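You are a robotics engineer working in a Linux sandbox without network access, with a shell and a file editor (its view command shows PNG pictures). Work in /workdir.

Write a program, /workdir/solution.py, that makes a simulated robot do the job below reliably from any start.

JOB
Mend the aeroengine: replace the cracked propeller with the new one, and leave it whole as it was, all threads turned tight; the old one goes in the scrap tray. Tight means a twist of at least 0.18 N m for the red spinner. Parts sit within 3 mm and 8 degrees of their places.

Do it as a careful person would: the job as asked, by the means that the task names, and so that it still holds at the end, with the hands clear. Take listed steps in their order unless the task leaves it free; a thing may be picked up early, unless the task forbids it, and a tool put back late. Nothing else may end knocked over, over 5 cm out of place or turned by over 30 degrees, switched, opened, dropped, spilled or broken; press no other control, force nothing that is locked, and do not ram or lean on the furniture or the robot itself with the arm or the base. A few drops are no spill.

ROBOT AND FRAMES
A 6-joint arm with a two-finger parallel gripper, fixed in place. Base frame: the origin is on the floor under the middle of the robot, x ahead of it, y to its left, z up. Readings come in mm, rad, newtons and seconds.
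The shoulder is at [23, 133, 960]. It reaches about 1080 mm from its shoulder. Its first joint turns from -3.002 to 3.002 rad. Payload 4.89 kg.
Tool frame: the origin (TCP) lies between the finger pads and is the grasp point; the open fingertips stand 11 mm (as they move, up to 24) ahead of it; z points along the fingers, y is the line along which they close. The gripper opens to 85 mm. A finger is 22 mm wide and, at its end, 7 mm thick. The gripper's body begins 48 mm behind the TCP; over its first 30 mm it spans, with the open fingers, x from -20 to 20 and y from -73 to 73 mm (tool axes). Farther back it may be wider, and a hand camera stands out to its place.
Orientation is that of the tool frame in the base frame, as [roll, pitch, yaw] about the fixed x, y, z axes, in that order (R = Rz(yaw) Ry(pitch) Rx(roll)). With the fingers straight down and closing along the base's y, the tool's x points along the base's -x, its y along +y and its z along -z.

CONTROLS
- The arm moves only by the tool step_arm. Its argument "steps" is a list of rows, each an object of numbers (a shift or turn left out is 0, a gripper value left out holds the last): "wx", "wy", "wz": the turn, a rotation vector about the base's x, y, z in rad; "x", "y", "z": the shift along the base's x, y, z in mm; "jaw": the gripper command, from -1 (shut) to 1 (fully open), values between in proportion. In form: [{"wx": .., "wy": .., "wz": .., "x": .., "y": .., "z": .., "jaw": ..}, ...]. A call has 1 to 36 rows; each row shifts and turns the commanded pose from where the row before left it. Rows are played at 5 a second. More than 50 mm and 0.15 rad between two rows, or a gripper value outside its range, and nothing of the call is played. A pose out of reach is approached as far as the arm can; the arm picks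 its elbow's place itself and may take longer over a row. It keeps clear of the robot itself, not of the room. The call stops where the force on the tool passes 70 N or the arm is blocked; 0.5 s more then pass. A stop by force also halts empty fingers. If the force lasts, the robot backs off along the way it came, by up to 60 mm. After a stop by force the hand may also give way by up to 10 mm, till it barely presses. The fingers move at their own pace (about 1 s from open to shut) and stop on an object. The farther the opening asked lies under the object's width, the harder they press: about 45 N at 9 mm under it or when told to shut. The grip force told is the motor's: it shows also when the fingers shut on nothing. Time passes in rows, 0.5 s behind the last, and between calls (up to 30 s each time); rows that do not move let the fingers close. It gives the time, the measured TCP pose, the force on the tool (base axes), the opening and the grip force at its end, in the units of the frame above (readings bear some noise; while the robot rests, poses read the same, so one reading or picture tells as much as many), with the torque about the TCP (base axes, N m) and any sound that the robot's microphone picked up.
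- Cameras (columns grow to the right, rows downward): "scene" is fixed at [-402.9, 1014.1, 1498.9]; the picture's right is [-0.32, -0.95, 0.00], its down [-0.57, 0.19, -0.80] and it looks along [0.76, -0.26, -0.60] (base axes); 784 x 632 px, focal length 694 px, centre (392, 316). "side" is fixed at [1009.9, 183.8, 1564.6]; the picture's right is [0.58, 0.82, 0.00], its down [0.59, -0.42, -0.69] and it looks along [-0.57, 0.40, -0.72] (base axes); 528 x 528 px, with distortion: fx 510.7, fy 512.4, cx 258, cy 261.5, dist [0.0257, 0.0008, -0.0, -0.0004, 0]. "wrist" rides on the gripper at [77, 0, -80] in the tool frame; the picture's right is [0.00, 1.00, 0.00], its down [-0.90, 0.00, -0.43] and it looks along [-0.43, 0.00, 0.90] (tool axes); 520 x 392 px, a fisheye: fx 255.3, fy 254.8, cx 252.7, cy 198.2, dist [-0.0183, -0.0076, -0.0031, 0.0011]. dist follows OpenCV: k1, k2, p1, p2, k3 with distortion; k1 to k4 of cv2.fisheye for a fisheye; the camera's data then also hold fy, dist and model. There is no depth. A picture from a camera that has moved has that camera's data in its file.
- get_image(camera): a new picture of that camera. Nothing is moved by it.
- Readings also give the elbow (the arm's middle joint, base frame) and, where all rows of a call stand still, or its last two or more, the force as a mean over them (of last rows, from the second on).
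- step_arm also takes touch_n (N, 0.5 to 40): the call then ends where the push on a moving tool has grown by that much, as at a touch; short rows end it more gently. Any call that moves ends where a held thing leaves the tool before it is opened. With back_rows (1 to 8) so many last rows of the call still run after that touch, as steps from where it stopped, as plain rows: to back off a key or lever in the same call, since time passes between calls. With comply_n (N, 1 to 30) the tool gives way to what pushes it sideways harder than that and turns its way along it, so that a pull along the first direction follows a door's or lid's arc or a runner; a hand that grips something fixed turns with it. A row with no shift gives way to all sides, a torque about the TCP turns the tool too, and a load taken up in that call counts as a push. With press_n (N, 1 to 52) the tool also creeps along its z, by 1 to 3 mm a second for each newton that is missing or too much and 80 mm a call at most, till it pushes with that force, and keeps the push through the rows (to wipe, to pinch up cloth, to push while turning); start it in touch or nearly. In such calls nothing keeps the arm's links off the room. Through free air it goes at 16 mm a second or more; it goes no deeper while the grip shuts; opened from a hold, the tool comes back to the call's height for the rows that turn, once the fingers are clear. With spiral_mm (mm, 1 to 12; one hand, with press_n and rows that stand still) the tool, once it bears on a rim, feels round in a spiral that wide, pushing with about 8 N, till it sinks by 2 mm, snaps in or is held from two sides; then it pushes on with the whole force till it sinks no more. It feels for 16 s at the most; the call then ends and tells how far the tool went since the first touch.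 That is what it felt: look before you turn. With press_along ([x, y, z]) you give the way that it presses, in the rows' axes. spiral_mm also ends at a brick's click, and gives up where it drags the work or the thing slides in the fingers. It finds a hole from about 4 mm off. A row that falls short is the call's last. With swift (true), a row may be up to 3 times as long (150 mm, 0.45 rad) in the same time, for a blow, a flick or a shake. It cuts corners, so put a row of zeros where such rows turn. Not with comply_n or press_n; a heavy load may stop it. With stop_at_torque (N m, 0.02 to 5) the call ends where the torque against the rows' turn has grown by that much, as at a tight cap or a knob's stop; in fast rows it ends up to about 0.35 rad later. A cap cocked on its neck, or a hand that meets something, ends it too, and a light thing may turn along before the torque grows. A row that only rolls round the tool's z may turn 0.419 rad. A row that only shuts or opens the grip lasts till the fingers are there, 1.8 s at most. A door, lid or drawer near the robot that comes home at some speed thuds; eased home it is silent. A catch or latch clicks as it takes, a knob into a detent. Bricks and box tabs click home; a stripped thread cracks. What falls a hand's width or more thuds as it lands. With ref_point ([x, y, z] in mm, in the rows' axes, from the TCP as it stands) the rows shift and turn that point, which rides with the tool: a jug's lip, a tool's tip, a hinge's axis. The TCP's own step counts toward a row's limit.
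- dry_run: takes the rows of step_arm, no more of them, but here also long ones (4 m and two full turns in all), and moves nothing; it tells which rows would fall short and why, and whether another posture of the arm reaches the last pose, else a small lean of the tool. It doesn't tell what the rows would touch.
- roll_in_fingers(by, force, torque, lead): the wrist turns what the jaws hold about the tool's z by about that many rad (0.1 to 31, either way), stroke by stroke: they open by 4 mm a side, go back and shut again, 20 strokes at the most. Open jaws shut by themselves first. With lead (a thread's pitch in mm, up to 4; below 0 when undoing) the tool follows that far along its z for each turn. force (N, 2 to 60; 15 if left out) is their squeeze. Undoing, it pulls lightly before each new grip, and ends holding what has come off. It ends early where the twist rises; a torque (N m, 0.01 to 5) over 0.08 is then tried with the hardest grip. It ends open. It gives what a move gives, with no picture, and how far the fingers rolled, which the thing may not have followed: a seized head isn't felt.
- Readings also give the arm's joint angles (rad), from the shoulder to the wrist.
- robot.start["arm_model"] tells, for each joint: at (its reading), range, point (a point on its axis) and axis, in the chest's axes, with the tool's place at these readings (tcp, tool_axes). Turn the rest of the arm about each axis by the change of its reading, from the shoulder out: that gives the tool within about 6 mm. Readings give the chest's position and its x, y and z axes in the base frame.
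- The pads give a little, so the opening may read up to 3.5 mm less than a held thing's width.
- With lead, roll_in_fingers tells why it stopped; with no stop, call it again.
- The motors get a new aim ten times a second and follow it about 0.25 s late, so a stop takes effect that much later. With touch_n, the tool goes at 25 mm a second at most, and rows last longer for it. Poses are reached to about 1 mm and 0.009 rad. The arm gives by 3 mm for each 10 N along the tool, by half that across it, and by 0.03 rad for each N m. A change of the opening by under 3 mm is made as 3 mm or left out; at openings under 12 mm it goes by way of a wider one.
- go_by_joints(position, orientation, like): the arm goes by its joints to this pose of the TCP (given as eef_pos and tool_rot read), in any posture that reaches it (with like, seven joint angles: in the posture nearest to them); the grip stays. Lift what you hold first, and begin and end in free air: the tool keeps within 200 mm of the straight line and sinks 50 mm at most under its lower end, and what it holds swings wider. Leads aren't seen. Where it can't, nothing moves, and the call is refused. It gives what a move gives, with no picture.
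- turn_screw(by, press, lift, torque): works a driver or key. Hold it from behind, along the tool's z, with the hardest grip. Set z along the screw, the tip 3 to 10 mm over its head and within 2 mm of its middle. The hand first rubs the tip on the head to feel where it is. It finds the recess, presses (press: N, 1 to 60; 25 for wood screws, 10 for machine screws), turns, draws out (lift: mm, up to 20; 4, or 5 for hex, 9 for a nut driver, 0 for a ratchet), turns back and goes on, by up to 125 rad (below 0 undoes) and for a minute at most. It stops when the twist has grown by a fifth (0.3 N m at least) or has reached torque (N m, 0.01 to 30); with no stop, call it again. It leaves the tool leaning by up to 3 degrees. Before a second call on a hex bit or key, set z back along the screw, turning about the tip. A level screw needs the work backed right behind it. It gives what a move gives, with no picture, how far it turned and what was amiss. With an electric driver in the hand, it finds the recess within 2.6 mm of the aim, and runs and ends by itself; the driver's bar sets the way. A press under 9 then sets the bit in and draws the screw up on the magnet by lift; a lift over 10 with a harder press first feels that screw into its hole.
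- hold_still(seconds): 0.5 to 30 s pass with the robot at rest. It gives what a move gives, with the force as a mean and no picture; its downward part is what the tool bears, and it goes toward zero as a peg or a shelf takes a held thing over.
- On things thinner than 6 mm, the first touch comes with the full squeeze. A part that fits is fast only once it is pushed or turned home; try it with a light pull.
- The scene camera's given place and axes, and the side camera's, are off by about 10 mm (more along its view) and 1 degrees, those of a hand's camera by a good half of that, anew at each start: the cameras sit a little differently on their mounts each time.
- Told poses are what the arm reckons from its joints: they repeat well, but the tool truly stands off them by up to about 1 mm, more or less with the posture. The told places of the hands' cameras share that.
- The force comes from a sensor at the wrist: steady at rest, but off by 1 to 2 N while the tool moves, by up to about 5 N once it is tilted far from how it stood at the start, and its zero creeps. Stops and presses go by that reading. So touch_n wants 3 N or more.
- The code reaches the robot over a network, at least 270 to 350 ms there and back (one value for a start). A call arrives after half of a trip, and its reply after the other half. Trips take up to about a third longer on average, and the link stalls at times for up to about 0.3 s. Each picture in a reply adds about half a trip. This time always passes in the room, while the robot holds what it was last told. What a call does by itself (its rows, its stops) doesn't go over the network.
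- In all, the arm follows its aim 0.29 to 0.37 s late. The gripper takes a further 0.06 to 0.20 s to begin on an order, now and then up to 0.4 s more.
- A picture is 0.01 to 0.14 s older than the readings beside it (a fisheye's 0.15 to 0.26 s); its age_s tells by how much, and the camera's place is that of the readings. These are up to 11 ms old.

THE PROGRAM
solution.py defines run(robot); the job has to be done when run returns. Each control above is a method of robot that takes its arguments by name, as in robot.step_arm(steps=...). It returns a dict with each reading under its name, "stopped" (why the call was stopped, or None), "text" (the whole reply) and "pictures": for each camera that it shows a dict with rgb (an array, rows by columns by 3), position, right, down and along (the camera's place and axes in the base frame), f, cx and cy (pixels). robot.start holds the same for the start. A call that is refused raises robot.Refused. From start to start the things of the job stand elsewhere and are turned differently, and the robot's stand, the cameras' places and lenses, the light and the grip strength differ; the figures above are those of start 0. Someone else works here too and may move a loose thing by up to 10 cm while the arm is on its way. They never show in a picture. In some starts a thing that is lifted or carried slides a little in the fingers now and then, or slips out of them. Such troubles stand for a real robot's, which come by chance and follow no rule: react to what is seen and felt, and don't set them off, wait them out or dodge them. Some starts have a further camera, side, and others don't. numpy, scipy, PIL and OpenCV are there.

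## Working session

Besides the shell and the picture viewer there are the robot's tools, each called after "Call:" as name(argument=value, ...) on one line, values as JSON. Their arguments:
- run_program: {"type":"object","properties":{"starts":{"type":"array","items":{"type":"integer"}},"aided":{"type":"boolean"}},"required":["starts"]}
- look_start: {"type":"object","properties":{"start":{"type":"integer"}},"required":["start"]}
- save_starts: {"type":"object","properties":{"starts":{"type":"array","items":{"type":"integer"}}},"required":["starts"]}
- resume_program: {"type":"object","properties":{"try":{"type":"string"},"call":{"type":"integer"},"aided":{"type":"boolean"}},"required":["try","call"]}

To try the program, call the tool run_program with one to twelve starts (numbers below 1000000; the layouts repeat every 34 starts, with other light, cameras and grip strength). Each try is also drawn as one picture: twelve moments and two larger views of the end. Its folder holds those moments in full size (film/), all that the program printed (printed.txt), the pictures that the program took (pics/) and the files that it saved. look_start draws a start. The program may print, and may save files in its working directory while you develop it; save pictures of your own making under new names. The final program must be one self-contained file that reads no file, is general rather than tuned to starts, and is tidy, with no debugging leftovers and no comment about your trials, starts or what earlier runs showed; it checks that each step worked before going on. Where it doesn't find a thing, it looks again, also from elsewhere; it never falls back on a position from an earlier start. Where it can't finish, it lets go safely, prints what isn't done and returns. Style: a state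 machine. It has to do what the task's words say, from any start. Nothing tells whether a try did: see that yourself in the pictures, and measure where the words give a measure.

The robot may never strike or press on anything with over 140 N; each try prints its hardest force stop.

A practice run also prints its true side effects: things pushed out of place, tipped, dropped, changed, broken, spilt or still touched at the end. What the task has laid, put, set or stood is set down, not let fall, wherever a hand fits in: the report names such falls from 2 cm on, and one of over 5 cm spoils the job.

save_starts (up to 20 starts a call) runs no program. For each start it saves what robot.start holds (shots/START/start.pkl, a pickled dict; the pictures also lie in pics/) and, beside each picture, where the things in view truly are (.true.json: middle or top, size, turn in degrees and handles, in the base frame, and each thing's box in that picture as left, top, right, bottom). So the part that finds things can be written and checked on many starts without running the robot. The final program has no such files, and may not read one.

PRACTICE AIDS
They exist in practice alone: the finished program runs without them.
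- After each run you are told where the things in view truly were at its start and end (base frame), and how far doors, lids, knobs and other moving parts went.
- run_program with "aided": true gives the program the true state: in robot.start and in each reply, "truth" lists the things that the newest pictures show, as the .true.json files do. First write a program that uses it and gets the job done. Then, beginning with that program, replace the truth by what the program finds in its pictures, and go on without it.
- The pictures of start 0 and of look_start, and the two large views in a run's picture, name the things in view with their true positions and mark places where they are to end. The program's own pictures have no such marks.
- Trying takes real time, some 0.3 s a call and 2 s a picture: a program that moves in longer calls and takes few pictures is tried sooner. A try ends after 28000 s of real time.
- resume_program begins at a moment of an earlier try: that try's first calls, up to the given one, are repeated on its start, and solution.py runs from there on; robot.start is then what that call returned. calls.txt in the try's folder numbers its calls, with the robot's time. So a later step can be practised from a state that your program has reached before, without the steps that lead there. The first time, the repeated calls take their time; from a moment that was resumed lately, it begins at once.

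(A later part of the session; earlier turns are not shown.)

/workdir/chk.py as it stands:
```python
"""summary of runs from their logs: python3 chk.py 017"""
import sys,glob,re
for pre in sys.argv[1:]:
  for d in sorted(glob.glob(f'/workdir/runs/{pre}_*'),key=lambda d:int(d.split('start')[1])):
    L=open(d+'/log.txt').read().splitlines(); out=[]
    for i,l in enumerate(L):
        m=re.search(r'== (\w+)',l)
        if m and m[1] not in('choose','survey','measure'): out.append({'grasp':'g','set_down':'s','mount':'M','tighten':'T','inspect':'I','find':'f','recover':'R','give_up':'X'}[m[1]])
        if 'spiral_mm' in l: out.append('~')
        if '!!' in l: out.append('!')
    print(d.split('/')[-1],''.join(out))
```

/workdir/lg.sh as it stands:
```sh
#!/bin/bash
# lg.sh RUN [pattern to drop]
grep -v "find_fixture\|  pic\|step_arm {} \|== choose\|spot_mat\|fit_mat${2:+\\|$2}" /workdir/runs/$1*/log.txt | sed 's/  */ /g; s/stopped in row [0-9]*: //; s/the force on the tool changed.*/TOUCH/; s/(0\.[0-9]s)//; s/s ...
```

Call:
run_program(starts=[52,63,67,38,53,62,66,51,36,42,57,60], aided=true)

```text
start 52: the program ran to its end; ended at 585 s after 188 calls; force stops 0; side effects: none; picture: runs/023_start52/film.png
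truly, at the start (base frame, mm): model aeroengine middle [593.0, 530.0, 850.0], turned -16.0 degrees; new propeller middle [503.0, 742.0, 796.0], turned -110.0 degrees; hub plate middle [593.0, 529.0, 895.0], turned -16.0 degrees; red spinner middle [593.0, 529.0, 918.0], turned -16.0 degrees; cracked propeller middle [593.0, 529.0, 884.0], turned -16.0 degrees; scrap tray top [770.0, 383.0, 793.0], turned -47.0 degrees
truly, at the end (base frame, mm): model aeroengine middle [593.0, 530.0, 850.0], turned -16.0 degrees; new propeller middle [592.0, 529.0, 884.0], turned 164.0 degrees; hub plate middle [593.0, 530.0, 895.0], turned -16.0 degrees; red spinner middle [593.0, 529.0, 918.0], turned 110.0 degrees; cracked propeller middle [771.0, 382.0, 800.0], turned 44.0 degrees; scrap tray top [770.0, 383.0, 793.0], turned -47.0 degrees; scrap tray middle [770.0, 383.0, 801.0], turned -47.0 degrees; teal project board middle [619.0, 543.0, 784.0], turned -47.0 degrees; pencil middle [831.0, 654.0, 784.0], turned 43.0 degrees; magnifying glass middle [955.0, 601.0, 789.0], turned 25.0 degrees; steel parts dish middle [742.0, 735.0, 801.0], turned -45.0 degrees
truly, parts that move: timer dial turns from 0 (shut) to 355 (open) degrees: 0 at the start, 0 to 0 on the way, 0 at the end; right mouse button turns from 0 (shut) to 2 (open) degrees: -0 at the start, -0 to -0 on the way, -0 at the end; scroll wheel turns from 0 (shut) to 360 (open) degrees: 0 at the start, 0 to 0 on the way, 0 at the end; left mouse button turns from 0 (shut) to 2 (open) degrees: -0 at the start, -0 to -0 on the way, -0 at the end; tweezer leg turns from 0 (shut) to 6 (open) degrees: -0 at the start, -0 to -0 on the way, -0 at the end
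The new propeller is on, the spinner is tight and the cracked propeller lies in the tray.

start 63: the program ran to its end; ended at 689 s after 223 calls; force stops 0; side effects: none; picture: runs/023_start63/film.png
truly, at the start (base frame, mm): model aeroengine middle [571.0, 700.0, 850.0], turned -53.0 degrees; new propeller middle [453.0, 801.0, 796.0], turned 43.0 degrees; hub plate middle [570.0, 699.0, 895.0], turned -53.0 degrees; red spinner middle [570.0, 699.0, 918.0], turned -53.0 degrees; cracked propeller middle [570.0, 699.0, 884.0], turned -53.0 degrees; scrap tray top [754.0, 474.0, 793.0], turned -47.0 degrees; teal project board middle [605.0, 635.0, 784.0], turned -47.0 degrees
truly, at the end (base frame, mm): model aeroengine middle [571.0, 701.0, 850.0], turned -54.0 degrees; new propeller middle [570.0, 700.0, 884.0], turned 127.0 degrees; hub plate middle [569.0, 700.0, 895.0], turned -53.0 degrees; red spinner middle [570.0, 700.0, 918.0], turned 96.0 degrees; cracked propeller middle [754.0, 472.0, 800.0], turned -137.0 degrees; scrap tray top [754.0, 474.0, 793.0], turned -47.0 degrees; scrap tray middle [754.0, 474.0, 801.0], turned -47.0 degrees; teal project board middle [605.0, 636.0, 784.0], turned -47.0 degrees; pencil middle [831.0, 725.0, 784.0], turned 43.0 degrees; magnifying glass middle [955.0, 672.0, 789.0], turned 25.0 degrees; steel parts dish middle [742.0, 806.0, 801.0], turned -45.0 degrees; timer dial middle [643.0, 877.0, 828.0], turned to 0.0 degrees (shut 0.0, open 355.0)
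truly, parts that move: timer dial turns from 0 (shut) to 355 (open) degrees: 0 at the start, 0 to 0 on the way, 0 at the end; right mouse button turns from 0 (shut) to 2 (open) degrees: -0 at the start, -0 to -0 on the way, -0 at the end; left mouse button turns from 0 (shut) to 2 (open) degrees: -0 at the start, -0 to -0 on the way, -0 at the end; scroll wheel turns from 0 (shut) to 360 (open) degrees: 0 at the start, 0 to 0 on the way, 0 at the end; nipper handle turns from 0 (shut) to 18 (open) degrees: -0 at the start, -0 to -0 on the way, -0 at the end; tweezer leg turns from 0 (shut) to 6 (open) degrees: -0 at the start, -0 to -0 on the way, -0 at the end
The new propeller is on, the spinner is tight and the cracked propeller lies in the tray.

start 67: the program ran to its end; ended at 731 s after 244 calls; force stops 0; side effects: none; picture: runs/023_start67/film.png
truly, at the start (base frame, mm): model aeroengine middle [499.0, 643.0, 850.0], turned -57.0 degrees; new propeller middle [375.0, 747.0, 796.0], turned 26.0 degrees; hub plate middle [498.0, 642.0, 895.0], turned -57.0 degrees; red spinner middle [498.0, 642.0, 918.0], turned -57.0 degrees; cracked propeller middle [498.0, 642.0, 884.0], turned -57.0 degrees; scrap tray top [703.0, 463.0, 793.0], turned -46.0 degrees
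truly, at the end (base frame, mm): model aeroengine middle [499.0, 643.0, 850.0], turned -57.0 degrees; new propeller middle [497.0, 642.0, 884.0], turned 123.0 degrees; hub plate middle [498.0, 642.0, 895.0], turned -57.0 degrees; red spinner middle [498.0, 642.0, 918.0], turned 91.0 degrees; cracked propeller middle [704.0, 462.0, 800.0], turned -136.0 degrees; scrap tray top [703.0, 463.0, 793.0], turned -46.0 degrees; scrap tray middle [703.0, 463.0, 801.0], turned -46.0 degrees; teal project board middle [549.0, 621.0, 784.0], turned -46.0 degrees; magnifying glass middle [849.0, 707.0, 789.0], turned 25.0 degrees; pencil middle [725.0, 760.0, 784.0], turned 43.0 degrees; steel parts dish middle [636.0, 841.0, 801.0], turned -45.0 degrees
truly, parts that move: timer dial turns from 0 (shut) to 355 (open) degrees: 0 at the start, 0 to 0 on the way, 0 at the end; right mouse button turns from 0 (shut) to 2 (open) degrees: -0 at the start, -0 to -0 on the way, -0 at the end; scroll wheel turns from 0 (shut) to 360 (open) degrees: 0 at the start, 0 to 0 on the way, 0 at the end; left mouse button turns from 0 (shut) to 2 (open) degrees: -0 at the start, -0 to -0 on the way, -0 at the end; parts case lid turns from 0 (shut) to 115 (open) degrees: -0 at the start, -0 to -0 on the way, -0 at the end
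The new propeller is on, the spinner is tight and the cracked propeller lies in the tray.

start 38: the program ran to its end; ended at 691 s after 227 calls; force stops 0; side effects: none; picture: runs/023_start38/film.png
truly, at the start (base frame, mm): model aeroengine middle [522.0, 535.0, 850.0], turned -7.0 degrees; new propeller middle [299.0, 743.0, 794.0], turned 43.0 degrees; hub plate middle [521.0, 533.0, 895.0], turned -7.0 degrees; red spinner middle [521.0, 533.0, 918.0], turned -7.0 degrees; cracked propeller middle [521.0, 533.0, 884.0], turned -7.0 degrees; scrap tray top [672.0, 407.0, 793.0], turned -45.0 degrees
truly, at the end (base frame, mm): model aeroengine middle [521.0, 535.0, 850.0], turned -7.0 degrees; new propeller middle [521.0, 534.0, 884.0], turned -8.0 degrees; hub plate middle [521.0, 534.0, 895.0], turned -7.0 degrees; red spinner middle [521.0, 534.0, 918.0], turned 44.0 degrees; cracked propeller middle [674.0, 407.0, 800.0], turned 45.0 degrees; scrap tray top [672.0, 407.0, 793.0], turned -45.0 degrees; scrap tray middle [672.0, 407.0, 801.0], turned -45.0 degrees; teal project board middle [517.0, 563.0, 784.0], turned -45.0 degrees; pencil middle [725.0, 689.0, 784.0], turned 43.0 degrees; magnifying glass middle [849.0, 636.0, 789.0], turned 25.0 degrees; steel parts dish middle [636.0, 771.0, 801.0], turned -45.0 degrees
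truly, parts that move: timer dial turns from 0 (shut) to 355 (open) degrees: 0 at the start, 0 to 0 on the way, 0 at the end; right mouse button turns from 0 (shut) to 2 (open) degrees: -0 at the start, -0 to -0 on the way, -0 at the end; scroll wheel turns from 0 (shut) to 360 (open) degrees: 0 at the start, 0 to 0 on the way, 0 at the end; left mouse button turns from 0 (shut) to 2 (open) degrees: -0 at the start, -0 to -0 on the way, -0 at the end; tweezer leg turns from 0 (shut) to 6 (open) degrees: -0 at the start, -0 to -0 on the way, -0 at the end
The new propeller is on, the spinner is tight and the cracked propeller lies in the tray.

start 53: the program ran to its end; ended at 171 s after 106 calls; force stops 0; side effects: none; picture: runs/023_start53/film.png
truly, at the start (base frame, mm): model aeroengine middle [644.0, 610.0, 850.0], turned -97.0 degrees; new propeller middle [453.0, 747.0, 793.0], turned -139.0 degrees; hub plate middle [643.0, 611.0, 895.0], turned -97.0 degrees; red spinner middle [643.0, 611.0, 918.0], turned -97.0 degrees; cracked propeller middle [643.0, 611.0, 884.0], turned -97.0 degrees; scrap tray top [823.0, 406.0, 793.0], turned -46.0 degrees; scrap tray middle [823.0, 406.0, 801.0], turned -46.0 degrees; teal project board middle [670.0, 564.0, 784.0], turned -46.0 degrees
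truly, at the end (base frame, mm): model aeroengine middle [644.0, 610.0, 850.0], turned -97.0 degrees; new propeller middle [467.0, 805.0, 787.0], turned -152.0 degrees; hub plate middle [643.0, 611.0, 895.0], turned -97.0 degrees; red spinner middle [643.0, 611.0, 918.0], turned -97.0 degrees; cracked propeller middle [643.0, 611.0, 884.0], turned -97.0 degrees; scrap tray top [823.0, 406.0, 793.0], turned -46.0 degrees; teal project board middle [670.0, 564.0, 784.0], turned -46.0 degrees; timer dial middle [679.0, 841.0, 828.0], turned to 0.0 degrees (shut 0.0, open 355.0); steel parts dish middle [778.0, 771.0, 801.0], turned -45.0 degrees; kitchen timer middle [679.0, 841.0, 797.0], turned -45.0 degrees; pencil middle [866.0, 689.0, 784.0], turned 43.0 degrees; scrap tray middle [823.0, 406.0, 801.0], turned -46.0 degrees; right mouse button middle [665.0, 969.0, 810.0], turned to -0.0 degrees (shut 0.0, open 2.0); black computer mouse middle [636.0, 962.0, 801.0], turned -42.0 degrees; scroll wheel middle [657.0, 986.0, 802.0], turned to 0.0 degrees (shut 0.0, open 360.0); magnifying glass middle [990.0, 636.0, 789.0], turned 25.0 degrees
truly, parts that move: timer dial turns from 0 (shut) to 355 (open) degrees: 0 at the start, 0 to 0 on the way, 0 at the end; right mouse button turns from 0 (shut) to 2 (open) degrees: -0 at the start, -0 to -0 on the way, -0 at the end; scroll wheel turns from 0 (shut) to 360 (open) degrees: 0 at the start, 0 to 0 on the way, 0 at the end; left mouse button turns from 0 (shut) to 2 (open) degrees: -0 at the start, -0 to -0 on the way, -0 at the end
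Trouble in grasp: the new propeller is gone from its place.
Trouble in grasp: the hand has no room for the new propeller.
Trouble in grasp: the hand has no room for the new propeller.
Trouble in grasp: the hand has no room for the new propeller.
Trouble in grasp: the hand has no room for the new propeller.
Trouble in grasp: the hand has no room for the new propeller.
Trouble in grasp: the hand has no room for the new propeller.
Trouble in grasp: the hand has no room for the new propeller.
Trouble in grasp: the hand has no room for the new propeller.
Trouble in grasp: the hand has no room for the new propeller.
Trouble in grasp: the hand has no room for the new propeller.
Trouble in grasp: the hand has no room for the new propeller.
Trouble in grasp: the hand has no room for the new propeller.
Trouble in grasp: the hand has no room for the new propeller.
Not done: mounting the new propeller, mounting the hub plate, mounting the spinner, tightening the spinner, scrapping the cracked propeller

start 62: the program ran to its end; ended at 874 s after 341 calls; force stops 0; side effects: none; picture: runs/023_start62/film.png
truly, at the start (base frame, mm): model aeroengine middle [434.0, 696.0, 850.0], turned -85.0 degrees; new propeller middle [374.0, 910.0, 792.0], turned 44.0 degrees; hub plate middle [432.0, 696.0, 895.0], turned -85.0 degrees; red spinner middle [432.0, 696.0, 918.0], turned -85.0 degrees; cracked propeller middle [432.0, 696.0, 884.0], turned -85.0 degrees; scrap tray top [667.0, 490.0, 793.0], turned -46.0 degrees; teal project board middle [514.0, 648.0, 784.0], turned -46.0 degrees; scrap tray middle [667.0, 490.0, 801.0], turned -46.0 degrees
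truly, at the end (base frame, mm): model aeroengine middle [433.0, 696.0, 850.0], turned -85.0 degrees; new propeller middle [432.0, 695.0, 884.0], turned -85.0 degrees; hub plate middle [431.0, 696.0, 895.0], turned -86.0 degrees; red spinner middle [432.0, 696.0, 918.0], turned -1.0 degrees; cracked propeller middle [668.0, 488.0, 800.0], turned -136.0 degrees; scrap tray top [667.0, 490.0, 793.0], turned -46.0 degrees; scrap tray middle [667.0, 490.0, 801.0], turned -46.0 degrees; teal project board middle [514.0, 648.0, 784.0], turned -46.0 degrees; pencil middle [725.0, 760.0, 784.0], turned 43.0 degrees; magnifying glass middle [849.0, 707.0, 789.0], turned 25.0 degrees; steel parts dish middle [636.0, 841.0, 801.0], turned -45.0 degrees
truly, parts that move: timer dial turns from 0 (shut) to 355 (open) degrees: 0 at the start, 0 to 0 on the way, 0 at the end; right mouse button turns from 0 (shut) to 2 (open) degrees: -0 at the start, -0 to -0 on the way, -0 at the end; left mouse button turns from 0 (shut) to 2 (open) degrees: -0 at the start, -0 to -0 on the way, -0 at the end; scroll wheel turns from 0 (shut) to 360 (open) degrees: 0 at the start, 0 to 0 on the way, 0 at the end; tweezer leg turns from 0 (shut) to 6 (open) degrees: -0 at the start, -0 to -0 on the way, -0 at the end; turntable switch turns from 0 (shut) to 24 (open) degrees: -0 at the start, -0 to -0 on the way, -0 at the end
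Trouble in set_down: there is no clear way.
Trouble in grasp: there is no clear way.
Trouble in recover: there is no clear way.
Trouble in recover: there is no clear way.
Trouble in grasp: the part slipped out of the fingers.
Trouble in grasp: the part slipped out of the fingers.
Trouble in set_down: the place for the spinner does not hold still.
Trouble in set_down: the place for the spinner does not hold still.
The new propeller is on, the spinner is tight and the cracked propeller lies in the tray.

start 66: the program ran to its end; ended at 661 s after 227 calls; force stops 0; side effects: none; picture: runs/023_start66/film.png
truly, at the start (base frame, mm): model aeroengine middle [419.0, 661.0, 850.0], turned -10.0 degrees; new propeller middle [296.0, 811.0, 794.0], turned -137.0 degrees; hub plate middle [419.0, 660.0, 895.0], turned -10.0 degrees; red spinner middle [419.0, 660.0, 918.0], turned -10.0 degrees; cracked propeller middle [419.0, 660.0, 884.0], turned -10.0 degrees; scrap tray top [649.0, 454.0, 793.0], turned -43.0 degrees
truly, at the end (base frame, mm): model aeroengine middle [419.0, 661.0, 850.0], turned -10.0 degrees; new propeller middle [419.0, 660.0, 884.0], turned 169.0 degrees; hub plate middle [418.0, 660.0, 895.0], turned -10.0 degrees; red spinner middle [419.0, 660.0, 918.0], turned 114.0 degrees; cracked propeller middle [649.0, 453.0, 800.0], turned 47.0 degrees; scrap tray top [649.0, 454.0, 793.0], turned -43.0 degrees; scrap tray middle [649.0, 454.0, 801.0], turned -43.0 degrees; teal project board middle [487.0, 604.0, 784.0], turned -43.0 degrees; pencil middle [689.0, 725.0, 784.0], turned 43.0 degrees; magnifying glass middle [813.0, 672.0, 789.0], turned 25.0 degrees; steel parts dish middle [601.0, 806.0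, 801.0], turned -45.0 degrees
truly, parts that move: timer dial turns from 0 (shut) to 355 (open) degrees: 0 at the start, 0 to 0 on the way, 0 at the end; right mouse button turns from 0 (shut) to 2 (open) degrees: -0 at the start, -0 to -0 on the way, -0 at the end; left mouse button turns from 0 (shut) to 2 (open) degrees: -0 at the start, -0 to -0 on the way, -0 at the end; scroll wheel turns from 0 (shut) to 360 (open) degrees: 0 at the start, 0 to 0 on the way, 0 at the end; tweezer leg turns from 0 (shut) to 6 (open) degrees: -0 at the start, -0 to -0 on the way, -0 at the end
Trouble in grasp: the fingers missed the new propeller.
The new propeller is on, the spinner is tight and the cracked propeller lies in the tray.

start 51: the program ran to its end; ended at 732 s after 234 calls; force stops 0; side effects: none; picture: runs/023_start51/film.png
truly, at the start (base frame, mm): model aeroengine middle [578.0, 537.0, 850.0], turned -30.0 degrees; new propeller middle [400.0, 637.0, 796.0], turned -113.0 degrees; hub plate middle [577.0, 536.0, 895.0], turned -30.0 degrees; red spinner middle [577.0, 536.0, 918.0], turned -30.0 degrees; cracked propeller middle [577.0, 536.0, 884.0], turned -30.0 degrees; scrap tray top [689.0, 398.0, 793.0], turned -46.0 degrees; scrap tray middle [689.0, 398.0, 801.0], turned -46.0 degrees
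truly, at the end (base frame, mm): model aeroengine middle [578.0, 537.0, 850.0], turned -30.0 degrees; new propeller middle [577.0, 536.0, 884.0], turned 150.0 degrees; hub plate middle [577.0, 536.0, 895.0], turned -31.0 degrees; red spinner middle [577.0, 536.0, 918.0], turned 83.0 degrees; cracked propeller middle [690.0, 396.0, 800.0], turned 44.0 degrees; scrap tray top [689.0, 398.0, 793.0], turned -46.0 degrees; scrap tray middle [689.0, 398.0, 801.0], turned -46.0 degrees; teal project board middle [537.0, 558.0, 784.0], turned -46.0 degrees; pencil middle [760.0, 654.0, 784.0], turned 43.0 degrees; magnifying glass middle [884.0, 601.0, 789.0], turned 25.0 degrees; steel parts dish middle [672.0, 735.0, 801.0], turned -45.0 degrees
truly, parts that move: timer dial turns from 0 (shut) to 355 (open) degrees: 0 at the start, 0 to 0 on the way, 0 at the end; right mouse button turns from 0 (shut) to 2 (open) degrees: -0 at the start, -0 to -0 on the way, -0 at the end; left mouse button turns from 0 (shut) to 2 (open) degrees: -0 at the start, -0 to -0 on the way, -0 at the end; scroll wheel turns from 0 (shut) to 360 (open) degrees: 0 at the start, 0 to 0 on the way, 0 at the end; nipper handle turns from 0 (shut) to 18 (open) degrees: -0 at the start, -0 to -0 on the way, -0 at the end; tweezer leg turns from 0 (shut) to 6 (open) degrees: -0 at the start, -0 to -0 on the way, -0 at the end
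The new propeller is on, the spinner is tight and the cracked propeller lies in the tray.

start 36: the program ran to its end; ended at 660 s after 214 calls; force stops 0; side effects: none; picture: runs/023_start36/film.png
truly, at the start (base frame, mm): model aeroengine middle [630.0, 605.0, 850.0], turned 2.0 degrees; new propeller middle [377.0, 778.0, 796.0], turned 30.0 degrees; hub plate middle [630.0, 604.0, 895.0], turned 2.0 degrees; red spinner middle [630.0, 604.0, 918.0], turned 2.0 degrees; cracked propeller middle [630.0, 604.0, 884.0], turned 2.0 degrees; scrap tray top [760.0, 492.0, 793.0], turned -42.0 degrees
truly, at the end (base frame, mm): model aeroengine middle [630.0, 605.0, 850.0], turned 2.0 degrees; new propeller middle [630.0, 604.0, 884.0], turned 2.0 degrees; hub plate middle [630.0, 604.0, 895.0], turned 2.0 degrees; red spinner middle [630.0, 604.0, 918.0], turned 148.0 degrees; cracked propeller middle [759.0, 491.0, 800.0], turned 48.0 degrees; scrap tray top [760.0, 492.0, 793.0], turned -42.0 degrees; scrap tray middle [760.0, 492.0, 801.0], turned -42.0 degrees; teal project board middle [596.0, 639.0, 784.0], turned -42.0 degrees; pencil middle [795.0, 760.0, 784.0], turned 43.0 degrees; magnifying glass middle [919.0, 707.0, 789.0], turned 25.0 degrees; steel parts dish middle [707.0, 842.0, 801.0], turned -45.0 degrees
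truly, parts that move: timer dial turns from 0 (shut) to 355 (open) degrees: 0 at the start, 0 to 0 on the way, 0 at the end; right mouse button turns from 0 (shut) to 2 (open) degrees: -0 at the start, -0 to -0 on the way, -0 at the end; left mouse button turns from 0 (shut) to 2 (open) degrees: -0 at the start, -0 to -0 on the way, -0 at the end; scroll wheel turns from 0 (shut) to 360 (open) degrees: 0 at the start, 0 to 0 on the way, 0 at the end; parts case lid turns from 0 (shut) to 115 (open) degrees: -0 at the start, -0 to -0 on the way, -0 at the end
The new propeller is on, the spinner is tight and the cracked propeller lies in the tray.

start 42: the program ran to its end; ended at 692 s after 233 calls; force stops 0; side effects: none; picture: runs/023_start42/film.png
truly, at the start (base frame, mm): model aeroengine middle [510.0, 694.0, 850.0], turned -29.0 degrees; new propeller middle [314.0, 807.0, 796.0], turned -136.0 degrees; hub plate middle [509.0, 693.0, 895.0], turned -29.0 degrees; red spinner middle [509.0, 692.0, 918.0], turned -29.0 degrees; cracked propeller middle [509.0, 693.0, 884.0], turned -29.0 degrees; scrap tray top [669.0, 505.0, 793.0], turned -45.0 degrees
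truly, at the end (base frame, mm): model aeroengine middle [510.0, 694.0, 850.0], turned -29.0 degrees; new propeller middle [509.0, 693.0, 884.0], turned 150.0 degrees; hub plate middle [509.0, 693.0, 895.0], turned -30.0 degrees; red spinner middle [509.0, 693.0, 918.0], turned 100.0 degrees; cracked propeller middle [669.0, 504.0, 800.0], turned 45.0 degrees; scrap tray top [669.0, 505.0, 793.0], turned -45.0 degrees; scrap tray middle [669.0, 505.0, 801.0], turned -45.0 degrees; teal project board middle [514.0, 660.0, 784.0], turned -45.0 degrees; pencil middle [724.0, 760.0, 784.0], turned 43.0 degrees; magnifying glass middle [848.0, 707.0, 789.0], turned 25.0 degrees; steel parts dish middle [636.0, 842.0, 801.0], turned -45.0 degrees
truly, parts that move: timer dial turns from 0 (shut) to 355 (open) degrees: 0 at the start, 0 to 0 on the way, 0 at the end; right mouse button turns from 0 (shut) to 2 (open) degrees: -0 at the start, -0 to -0 on the way, -0 at the end; scroll wheel turns from 0 (shut) to 360 (open) degrees: 0 at the start, 0 to 0 on the way, 0 at the end; left mouse button turns from 0 (shut) to 2 (open) degrees: -0 at the start, -0 to -0 on the way, -0 at the end; turntable switch turns from 0 (shut) to 24 (open) degrees: -0 at the start, -0 to -0 on the way, -0 at the end; parts case lid turns from 0 (shut) to 115 (open) degrees: -0 at the start, -0 to -0 on the way, -0 at the end
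Trouble in grasp: the fingers missed the new propeller.
The new propeller is on, the spinner is tight and the cracked propeller lies in the tray.

start 57: the program ran to its end; ended at 716 s after 238 calls; force stops 0; side effects: none; picture: runs/023_start57/film.png
truly, at the start (base frame, mm): model aeroengine middle [615.0, 579.0, 850.0], turned -53.0 degrees; new propeller middle [531.0, 676.0, 796.0], turned 40.0 degrees; hub plate middle [613.0, 578.0, 895.0], turned -53.0 degrees; red spinner middle [613.0, 578.0, 918.0], turned -53.0 degrees; cracked propeller middle [613.0, 578.0, 884.0], turned -53.0 degrees; scrap tray top [813.0, 417.0, 793.0], turned -44.0 degrees
truly, at the end (base frame, mm): model aeroengine middle [614.0, 579.0, 850.0], turned -53.0 degrees; new propeller middle [614.0, 578.0, 884.0], turned -53.0 degrees; hub plate middle [613.0, 578.0, 895.0], turned -53.0 degrees; red spinner middle [613.0, 578.0, 918.0], turned 94.0 degrees; cracked propeller middle [814.0, 415.0, 800.0], turned -133.0 degrees; scrap tray top [813.0, 417.0, 793.0], turned -44.0 degrees; scrap tray middle [813.0, 417.0, 801.0], turned -44.0 degrees; teal project board middle [654.0, 569.0, 784.0], turned -44.0 degrees; pencil middle [866.0, 689.0, 784.0], turned 43.0 degrees; magnifying glass middle [990.0, 636.0, 789.0], turned 25.0 degrees; steel parts dish middle [778.0, 771.0, 801.0], turned -45.0 degrees
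truly, parts that move: timer dial turns from 0 (shut) to 355 (open) degrees: 0 at the start, 0 to 0 on the way, 0 at the end; right mouse button turns from 0 (shut) to 2 (open) degrees: -0 at the start, -0 to -0 on the way, -0 at the end; left mouse button turns from 0 (shut) to 2 (open) degrees: -0 at the start, -0 to -0 on the way, -0 at the end; tweezer leg turns from 0 (shut) to 6 (open) degrees: -0 at the start, -0 to -0 on the way, -0 at the end; nipper handle turns from 0 (shut) to 18 (open) degrees: -0 at the start, -0 to -0 on the way, -0 at the end
Trouble in grasp: the place for the cracked propeller does not hold still.
The new propeller is on, the spinner is tight and the cracked propeller lies in the tray.

start 60: the program ran to its end; ended at 671 s after 218 calls; force stops 0; side effects: none; picture: runs/023_start60/film.png
truly, at the start (base frame, mm): model aeroengine middle [580.0, 688.0, 850.0], turned -58.0 degrees; new propeller middle [468.0, 873.0, 796.0], turned 1.0 degrees; hub plate middle [579.0, 687.0, 895.0], turned -58.0 degrees; red spinner middle [579.0, 687.0, 918.0], turned -58.0 degrees; cracked propeller middle [579.0, 687.0, 884.0], turned -58.0 degrees; scrap tray top [776.0, 534.0, 793.0], turned -44.0 degrees
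truly, at the end (base frame, mm): model aeroengine middle [580.0, 688.0, 850.0], turned -59.0 degrees; new propeller middle [579.0, 687.0, 884.0], turned 121.0 degrees; hub plate middle [580.0, 687.0, 895.0], turned -59.0 degrees; red spinner middle [579.0, 687.0, 918.0], turned 65.0 degrees; cracked propeller middle [778.0, 534.0, 800.0], turned -134.0 degrees; scrap tray top [776.0, 534.0, 793.0], turned -44.0 degrees; scrap tray middle [776.0, 534.0, 801.0], turned -44.0 degrees; teal project board middle [618.0, 686.0, 784.0], turned -44.0 degrees; pencil middle [831.0, 795.0, 784.0], turned 43.0 degrees; magnifying glass middle [955.0, 742.0, 789.0], turned 25.0 degrees; steel parts dish middle [742.0, 877.0, 801.0], turned -45.0 degrees
truly, parts that move: timer dial turns from 0 (shut) to 355 (open) degrees: 0 at the start, 0 to 0 on the way, 0 at the end; right mouse button turns from 0 (shut) to 2 (open) degrees: -0 at the start, -0 to -0 on the way, -0 at the end; scroll wheel turns from 0 (shut) to 360 (open) degrees: 0 at the start, 0 to 0 on the way, 0 at the end; left mouse button turns from 0 (shut) to 2 (open) degrees: -0 at the start, -0 to -0 on the way, -0 at the end
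The new propeller is on, the spinner is tight and the cracked propeller lies in the tray.
```

```bash
cd /workdir && ./lg.sh 023_start53 'find_leaflet' | head -40; echo; ./lg.sh 023_start62 'find_leaflet\|jaw\|find_loose' | head -120; python3 chk.py 023
```

```text
 0 #0 == survey
 8 #4 white_balance P[670.1 570.7 793.6][0. 0. -46.1] -> [1.08, 1.03, 0.98] 
 12 #6 == measure
 26 #12 calibrate [0. 0. 0. 0. 0. 0.] 10 -> [1.8 -4.9 -2.6 -0. -0. -0. ] q0.79 
 36 #16 {'touch_n': 4.0} [640.1 613.9 959.1] gap 0.0 30.3  TOUCH
 40 #20 calibrate [1.8 -4.9 -2.6 -0. -0. -0. ] 0 -> [2. -7.5 2.4 -0. -0. -0. ] q0.79 
 40 #20 find_pin_angle -> -1.57 q0.88 
 40 #20 == find
 46 #24 find_loose new propeller [325. 160.] -> None q0.54 q0.41 q0.37 q0.24 q0.53 q0.50 q0.46 q0.48 (1.0s)
 49 #26 find_loose new propeller [325. 160.] -> None q0.28 q0.24 q0.23 q0.35 q0.37 q0.35 q0.36 q0.29 
 54 #28 find_loose new propeller [325. 160.] -> P[452.5 746.8 792.8][-30.8 -1.2 41.5] q0.47 q0.33 q0.25 q0.28 q0.48 q0.52 q0.93 
 54 #28 == grasp
 54 #28 grasp new propeller -> S(P[411.1 708.2 815.5][-180. 20. -138.5] o34) 
 61 #32 TRUTH new propeller [467. 805. 787.] -152.0 1
 61 #32 find_loose new propeller -> None q0.20 q0.32 q0.41 q0.39 q0.25 q0.39 q0.30 q0.47 (1.1s)
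 61 #32 !! grasp the new propeller is gone from its place
 61 #32 == recover
 71 #36 {'touch_n': 7} [383.2 682.9 918.8] gap 44.9 0.0  
 74 #38 == find
 79 #42 find_loose new propeller [325. 160.] -> P[465.4 806.8 787. ][0. 0. 27.7] q0.89 
 79 #42 == grasp
 79 #42 grasp new propeller -> None 
 79 #42 !! grasp the hand has no room for the new propeller
 79 #42 == recover
 88 #46 {'touch_n': 7} [630. 635.3 1018.8] gap 85.1 0.1  
 90 #48 == grasp
 90 #48 grasp new propeller -> None 
 90 #48 !! grasp the hand has no room for the new propeller
 90 #48 == recover
 97 #53 == grasp
 97 #53 grasp new propeller -> None 
 97 #53 !! grasp the hand has no room for the new propeller
 97 #53 == recover
 104 #58 == grasp
 104 #58 grasp new propeller -> None 
 104 #58 !! grasp the hand has no room for the new propeller
 104 #58 == recover
 111 #63 == grasp
 111 #63 grasp new propeller -> None 
 111 #63 !! grasp the hand has no room for the new propeller

 0 #0 == survey
 8 #4 white_balance P[509.8 641.8 786.7][0. 0. -46.1] -> [0.98, 0.96, 0.98] 
 11 #6 == measure
 25 #12 calibrate [0. 0. 0. 0. 0. 0.] 10 -> [6.7 4.1 3.5 -0. -0. -0. ] q0.78 
 34 #16 {'touch_n': 4.0} [429.3 699. 959.1] gap 0.0 19.9  TOUCH
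 39 #20 calibrate [6.7 4.1 3.5 -0. -0. -0. ] 0 -> [6.9 5.6 0.2 -0. -0. -0. ] q0.79 
 39 #20 find_pin_angle -> -0.67 q0.91 
 39 #20 == find
 44 #24 == grasp
 44 #24 grasp new propeller -> S(P[336.4 872.7 814.8][180. 10. -136.5] o36) 
 54 #30 grasp new propeller -> S(P[337.5 873.1 814.8][180. 10. -135.8] o36) 
 63 #34 {'touch_n': 6} [338. 873.5 814.7] gap 36.0 0.1  
 69 #37 {'touch_n': 7} [330.9 867.4 868.8] gap 4.9 23.8  
 69 #38 TRUTH new propeller [369. 901. 847.] 42.0 62
 69 #38 find_in_hand P[331.3 867.1 868.7][-179.4 10. -135.3] new propeller P[-46.7 0. 31.4][112.7 -9.1 -179.3] -> None q0.14 q0.16 q0.12 q0.15 q0.07 q0.17 q0.13 q0.15 
 69 #38 == set_down
 69 #38 parking new propeller P[-46.7 0. 31.4][112.7 -9.1 -179.3] -> S(P[607.2 624.9 816.7][128.5 3.5 36.3] o44) (2.3s)
 69 #38 !! set_down there is no clear way
 69 #38 == recover
 80 #40 {'touch_n': 7} [323.3 860.5 923. ] gap 4.9 24.2  
 82 #42 TRUTH new propeller [474. 748. 963.] 50.0 63
 82 #42 == set_down
 82 #42 parking new propeller P[-46.7 0. 31.4][112.7 -9.1 -179.3] -> S(P[608. 624.5 816.7][128.5 3.5 35.3] o44) (2.1s)
 97 #46 TRUTH new propeller [573. 594. 815.] -142.0 11
 97 #46 find_in_hand P[598.4 641.1 832.3][128.7 3.4 35.3] new propeller P[-46.7 0. 31.4][112.7 -9.1 -179.3] -> None q0.14 q0.05 q0.14 q0.12 q0.06 q0.18 q0.13 q0.13 
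 97 #46 parking new propeller P[-46.7 0. 31.4][112.7 -9.1 -179.3] -> S(P[608. 624.5 816.7][128.5 3.5 35.3] o44) (1.9s)
 106 #50 {'touch_n': 5} [608. 624.6 830.9] gap 4.9 23.8  
 109 #51 {'touch_n': 4.0} [609.1 625. 814.4] gap 4.9 23.8  TOUCH
 116 #55 {'touch_n': 7} [599. 639.3 843.5] gap 44.1 0.1  
 116 #56 TRUTH new propeller [582. 585. 796.] -161.0 0
 116 #56 == grasp
 116 #56 grasp spinner -> S(P[431.7 696.7 926.4][180. 0. -120.5] o48) 
 130 #62 grasp spinner -> S(P[431.9 696.5 926.4][-180. 0. -120.6] o48) 
 138 #66 {'touch_n': 6} [431.9 697. 926.4] gap 47.9 0.2  
 206 #67 roll_in_fingers {'by': -31, 'force': 30, 'torque': 0.4, 'lead': -1.25} [431.9 695.5 929.9] gap 44.8 0.0  -15.01 
 270 #68 roll_in_fingers {'by': -31, 'force': 30, 'torque': 0.4, 'lead': -1.25} [431.4 695.7 937.5] gap 29.7 26.7  -12.566 it has come off its thread and is still held
 275 #71 {'touch_n': 7} [431.5 694.4 992.5] gap 29.7 26.4  
 275 #72 TRUTH red spinner [432. 694. 983.] 51.0 2
 275 #72 find_in_hand P[432.1 695.1 992.5][-179.1 -0.1 18.8] spinner P[0.4 -0. 8.7][-179.8 -0.1 -36.3] -> P[-0.2 0.7 7.7][179.9 0.1 -36.3] q0.94 
 275 #72 == set_down
 275 #72 parking spinner P[-0.2 0.7 7.7][179.9 0.1 -36.3] -> S(P[385.4 854.8 814.5][-180. 0.1 -35.2] o49) (1.1s)
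 283 #76 TRUTH red spinner [385. 855. 826.] -3.0 1
 283 #76 find_in_hand P[386.2 855.9 835.8][-179.9 0.4 -35.4] spinner P[-0.2 0.7 7.7][179.9 0.1 -36.3] -> P[0. 0.6 7.5][179.8 0.3 -36.3] q1.00 
 283 #76 parking spinner P[0. 0.6 7.5][179.8 0.3 -36.3] -> S(P[385.3 854.9 814.2][-180. 0.3 -35.4] o49) 
 287 #78 {'touch_n': 5} [385. 854.2 828.5] gap 29.7 26.6  
 290 #79 {'touch_n': 4.0} [384.8 854.7 816.5] gap 29.7 27.1  TOUCH
 295 #82 {'touch_n': 7} [385.1 854.8 837.2] gap 48.3 0.0  
 295 #83 TRUTH red spinner [385. 854. 807.] -3.0 0
 295 #83 == grasp
 295 #83 grasp hub plate -> S(P[431.9 696.5 916. ][-180. 0. -120.6] o52) 
 298 #85 !! grasp there is no clear way
 298 #85 == recover
 304 #89 {'touch_n': 7} [385. 854.8 838. ] gap 52.5 0.1  
 304 #89 !! recover there is no clear way
 304 #89 == recover
 310 #93 {'touch_n': 7} [384.9 854.7 839. ] gap 52.5 0.1  
 310 #93 !! recover there is no clear way
 310 #93 == recover
 316 #97 {'touch_n': 7} [385. 854.7 840. ] gap 52.5 0.0  
 323 #101 == grasp
 323 #101 grasp hub plate -> S(P[431.3 696.5 916. ][-180. 0. -120.6] o52) 
 325 #103 grasp hub plate -> S(P[431.5 696.6 916. ][180. 0. -120.5] o52) 
 333 #107 {'touch_n': 6} [431.3 696.7 915.6] gap 52.5 0.1  
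 338 #110 {'touch_n': 7} [431.1 696.7 956.9] gap 0.0 19.8  the held thing left the tool; the commanded pose is
 338 #110 !! grasp the part slipped out of the fingers
 338 #110 == recover
 347 #114 {'touch_n': 7} [431.2 696.9 1012.1] gap 43.8 0.1  
 349 #116 == find
 354 #120 find_on_shaft hub plate -> 0.94 q0.84 
 354 #120 == grasp
 354 #120 grasp hub plate -> S(P[431.7 696.5 916.9][-180. 0. -120.5] o52) 
 359 #124 grasp hub plate -> S(P[431.9 696.7 916.9][-180. 0. -120.5] o52) 
 367 #128 {'touch_n': 6} [432.3 697.3 917.4] gap 52.1 0.0  
 371 #131 {'touch_n': 7} [431.8 697. 942.6] gap 0.0 16.8  the held thing left the tool; the commanded pose is 
 371 #131 !! grasp the part slipped out of the fingers
 371 #131 == recover
 380 #135 {'touch_n': 7} [431.5 697.4 997.5] gap 44.4 0.1  
 382 #137 == find
 387 #141 find_on_shaft hub plate -> 0.93 q0.88 
 387 #141 == grasp
 387 #141 grasp hub plate -> S(P[431.3 697. 916.9][-180. 0. -120.6] o52) 
 392 #145 grasp hub plate -> S(P[431.7 696.7 916.9][180. 0. -120.4] o52) 
 400 #149 {'touch_n': 6} [431.3 696.9 917.1] gap 52.5 0.0  
 406 #152 {'touch_n': 7} [430.9 696.6 971.8] gap 32.5 27.1  
 406 #153 TRUTH hub plate [431. 696. 950.] -86.0 0
 406 #153 find_in_hand P[431.8 696.4 971.9][180. 0.1 -120.5] hub plate P[-0. -0. 20.6][-179.8 0.1 -36. ] -> P[0.2 0.7 21. ][-179.9 -0. -36. ] q0.93 
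 406 #153 == set_down
 406 #153 parking hub plate P[0.2 0.7 21. ][-179.9 -0. -36. ] -> S(P[560.7 658.7 814.5][180. -0. -102.5] o52) 
 409 #155 TRUTH hub plate [561. 658. 848.] -68.0 0
 409 #155 find_in_hand P[561. 658.6 869.5][-180. 0.1 -102.5] hub plate P[0.2 0.7 21. ][-179.9 -0. -36. ] -> P[0.3 0.7 20.9][-179.8 -0.1 -36. ] q0.95 
 409 #155 parking hub plate P[0.3 0.7 20.9][-179.8 -0.1 -36. ] -> S(P[560.7 658.8 814.5][179.9 -0.2 -102.5] o52) 
 417 #159 {'touch_n': 5} [560.6 658.6 829. ] gap 32.5 27.4  
 420 #160 {'touch_n': 4.0} [560.6 658.6 815.2] gap 32.5 26.9  TOUCH
 426 #163 {'touch_n': 7} [560.5 658.8 870.5] gap 52.8 0.0  
 426 #164 TRUTH hub plate [561. 658. 793.] -68.0 0
 426 #164 == grasp
 426 #164 grasp cracked propeller -> S(P[430.5 696.9 902.6][180. 0. -84.4] o44) 
 434 #170 grasp cracked propeller -> S(P[431.9 696.5 902.6][180. 0. -84.5] o44) 
 442 #174 {'touch_n': 6} [431.7 696.8 902.7] gap 44.4 0.1  
 449 #177 {'touch_n': 7} [431.3 696.7 957.2] gap 25.9 27.2  
 449 #178 TRUTH cracked propeller [432. 696. 939.] -84.0 0
 449 #178 find_in_hand P[432.1 696.6 957.1][179.7 0.1 -84.3] cracked propeller P[0.4 -0. 18.7][-179.7 0.1 0.2] -> P[0.9 0.8 17.4][180. -0.4 -0. ] q0.88 
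 449 #178 == set_down
 449 #178 scrapping cracked propeller P[0.9 0.8 17.4][180. -0.4 -0. ] -> S(P[670.5 487.2 817.5][-180. -0.4 -136.1] o45) 
 453 #180 TRUTH cracked propeller [670. 487. 854.] -136.0 1
 453 #180 find_in_hand P[670.4 487.9 872.8][-179.6 -0.4 -135.9] cracked propeller P[0.9 0.8 17.4][180. -0.4 -0. ] -> P[1. 0.8 17.7][-180. -0.5 0. ] q0.85 
 453 #180 scrapping cracked propeller P[1. 0.8 17.7][-180. -0.5 0. ] -> S(P[668.5 489.3 817.7][180. -0.5 -136. ] o45) 
 460 #184 {'touch_n': 5} [668.5 489.2 831.3] gap 25.9 26.7  
 463 #185 {'touch_n': 4.0} [668.4 489.3 818.9] gap 25.9 27.0  TOUCH
 469 #188 {'touch_n': 7} [668.5 489.3 874. ] gap 44.4 0.0  
 469 #189 TRUTH cracked propeller [668. 488. 800.] -136.0 0
 469 #189 == grasp
 469 #189 grasp new propeller -> S(P[581.3 586.7 814.6][-180. 0. -160.8] o44) 
 472 #191 grasp new propeller -> S(P[582. 586. 814.6][-180. 0. -160.9] o44) 
 480 #195 {'touch_n': 6} [581.9 586.4 813.6] gap 44.4 0.0  
 486 #198 {'touch_n': 7} [582.3 586.5 869.1] gap 25.9 26.8  
 486 #199 TRUTH new propeller [582. 586. 851.] -161.0 0
 486 #199 find_in_hand P[582. 586.2 868.8][-179.8 -0.1 -160.7] new propeller P[0. -0. 17.6][-179.8 0.1 -179.8] -> P[0.8 0.7 16.6][180. 0.7 -179.9] q0.85 
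 486 #199 == mount
 486 #199 mounting new propeller P[0.8 0.7 16.6][180. 0.7 -179.9] -> S(P[432.6 697.5 900.6][180. -0.7 -84.3] o44) 
023_start36 fgsgsgsgsgM~gMgMTI
023_start38 fgsgsgsgsgM~gMgMTI
023_start42 fgsgsgsgsg!RgMgM~gMTI
023_start51 fgsgsgsgM~gM~gMsgMTI
023_start52 fgsgsgsgMgMgMTI
023_start53 fg!Rfg!Rg!Rg!Rg!Rg!Rg!Rg!Rg!Rg!Rg!Rg!Rg!Rg!X
023_start57 fgsgsgsg!RgsgMgM~gMTI
023_start60 fgsgsgsgsgMgM~gMTI
023_start62 fgs!Rsgsg!R!R!Rg!Rfg!RfgsgsgM~gM~gs!Rs!RsgMTI
023_start63 fgsgsgsgsgM~gM~gMTI
023_start66 fg!RgsgsgsgsgM~gM~~gMTI
023_start67 fgsgsgsgM~gMgMsgMTI
```

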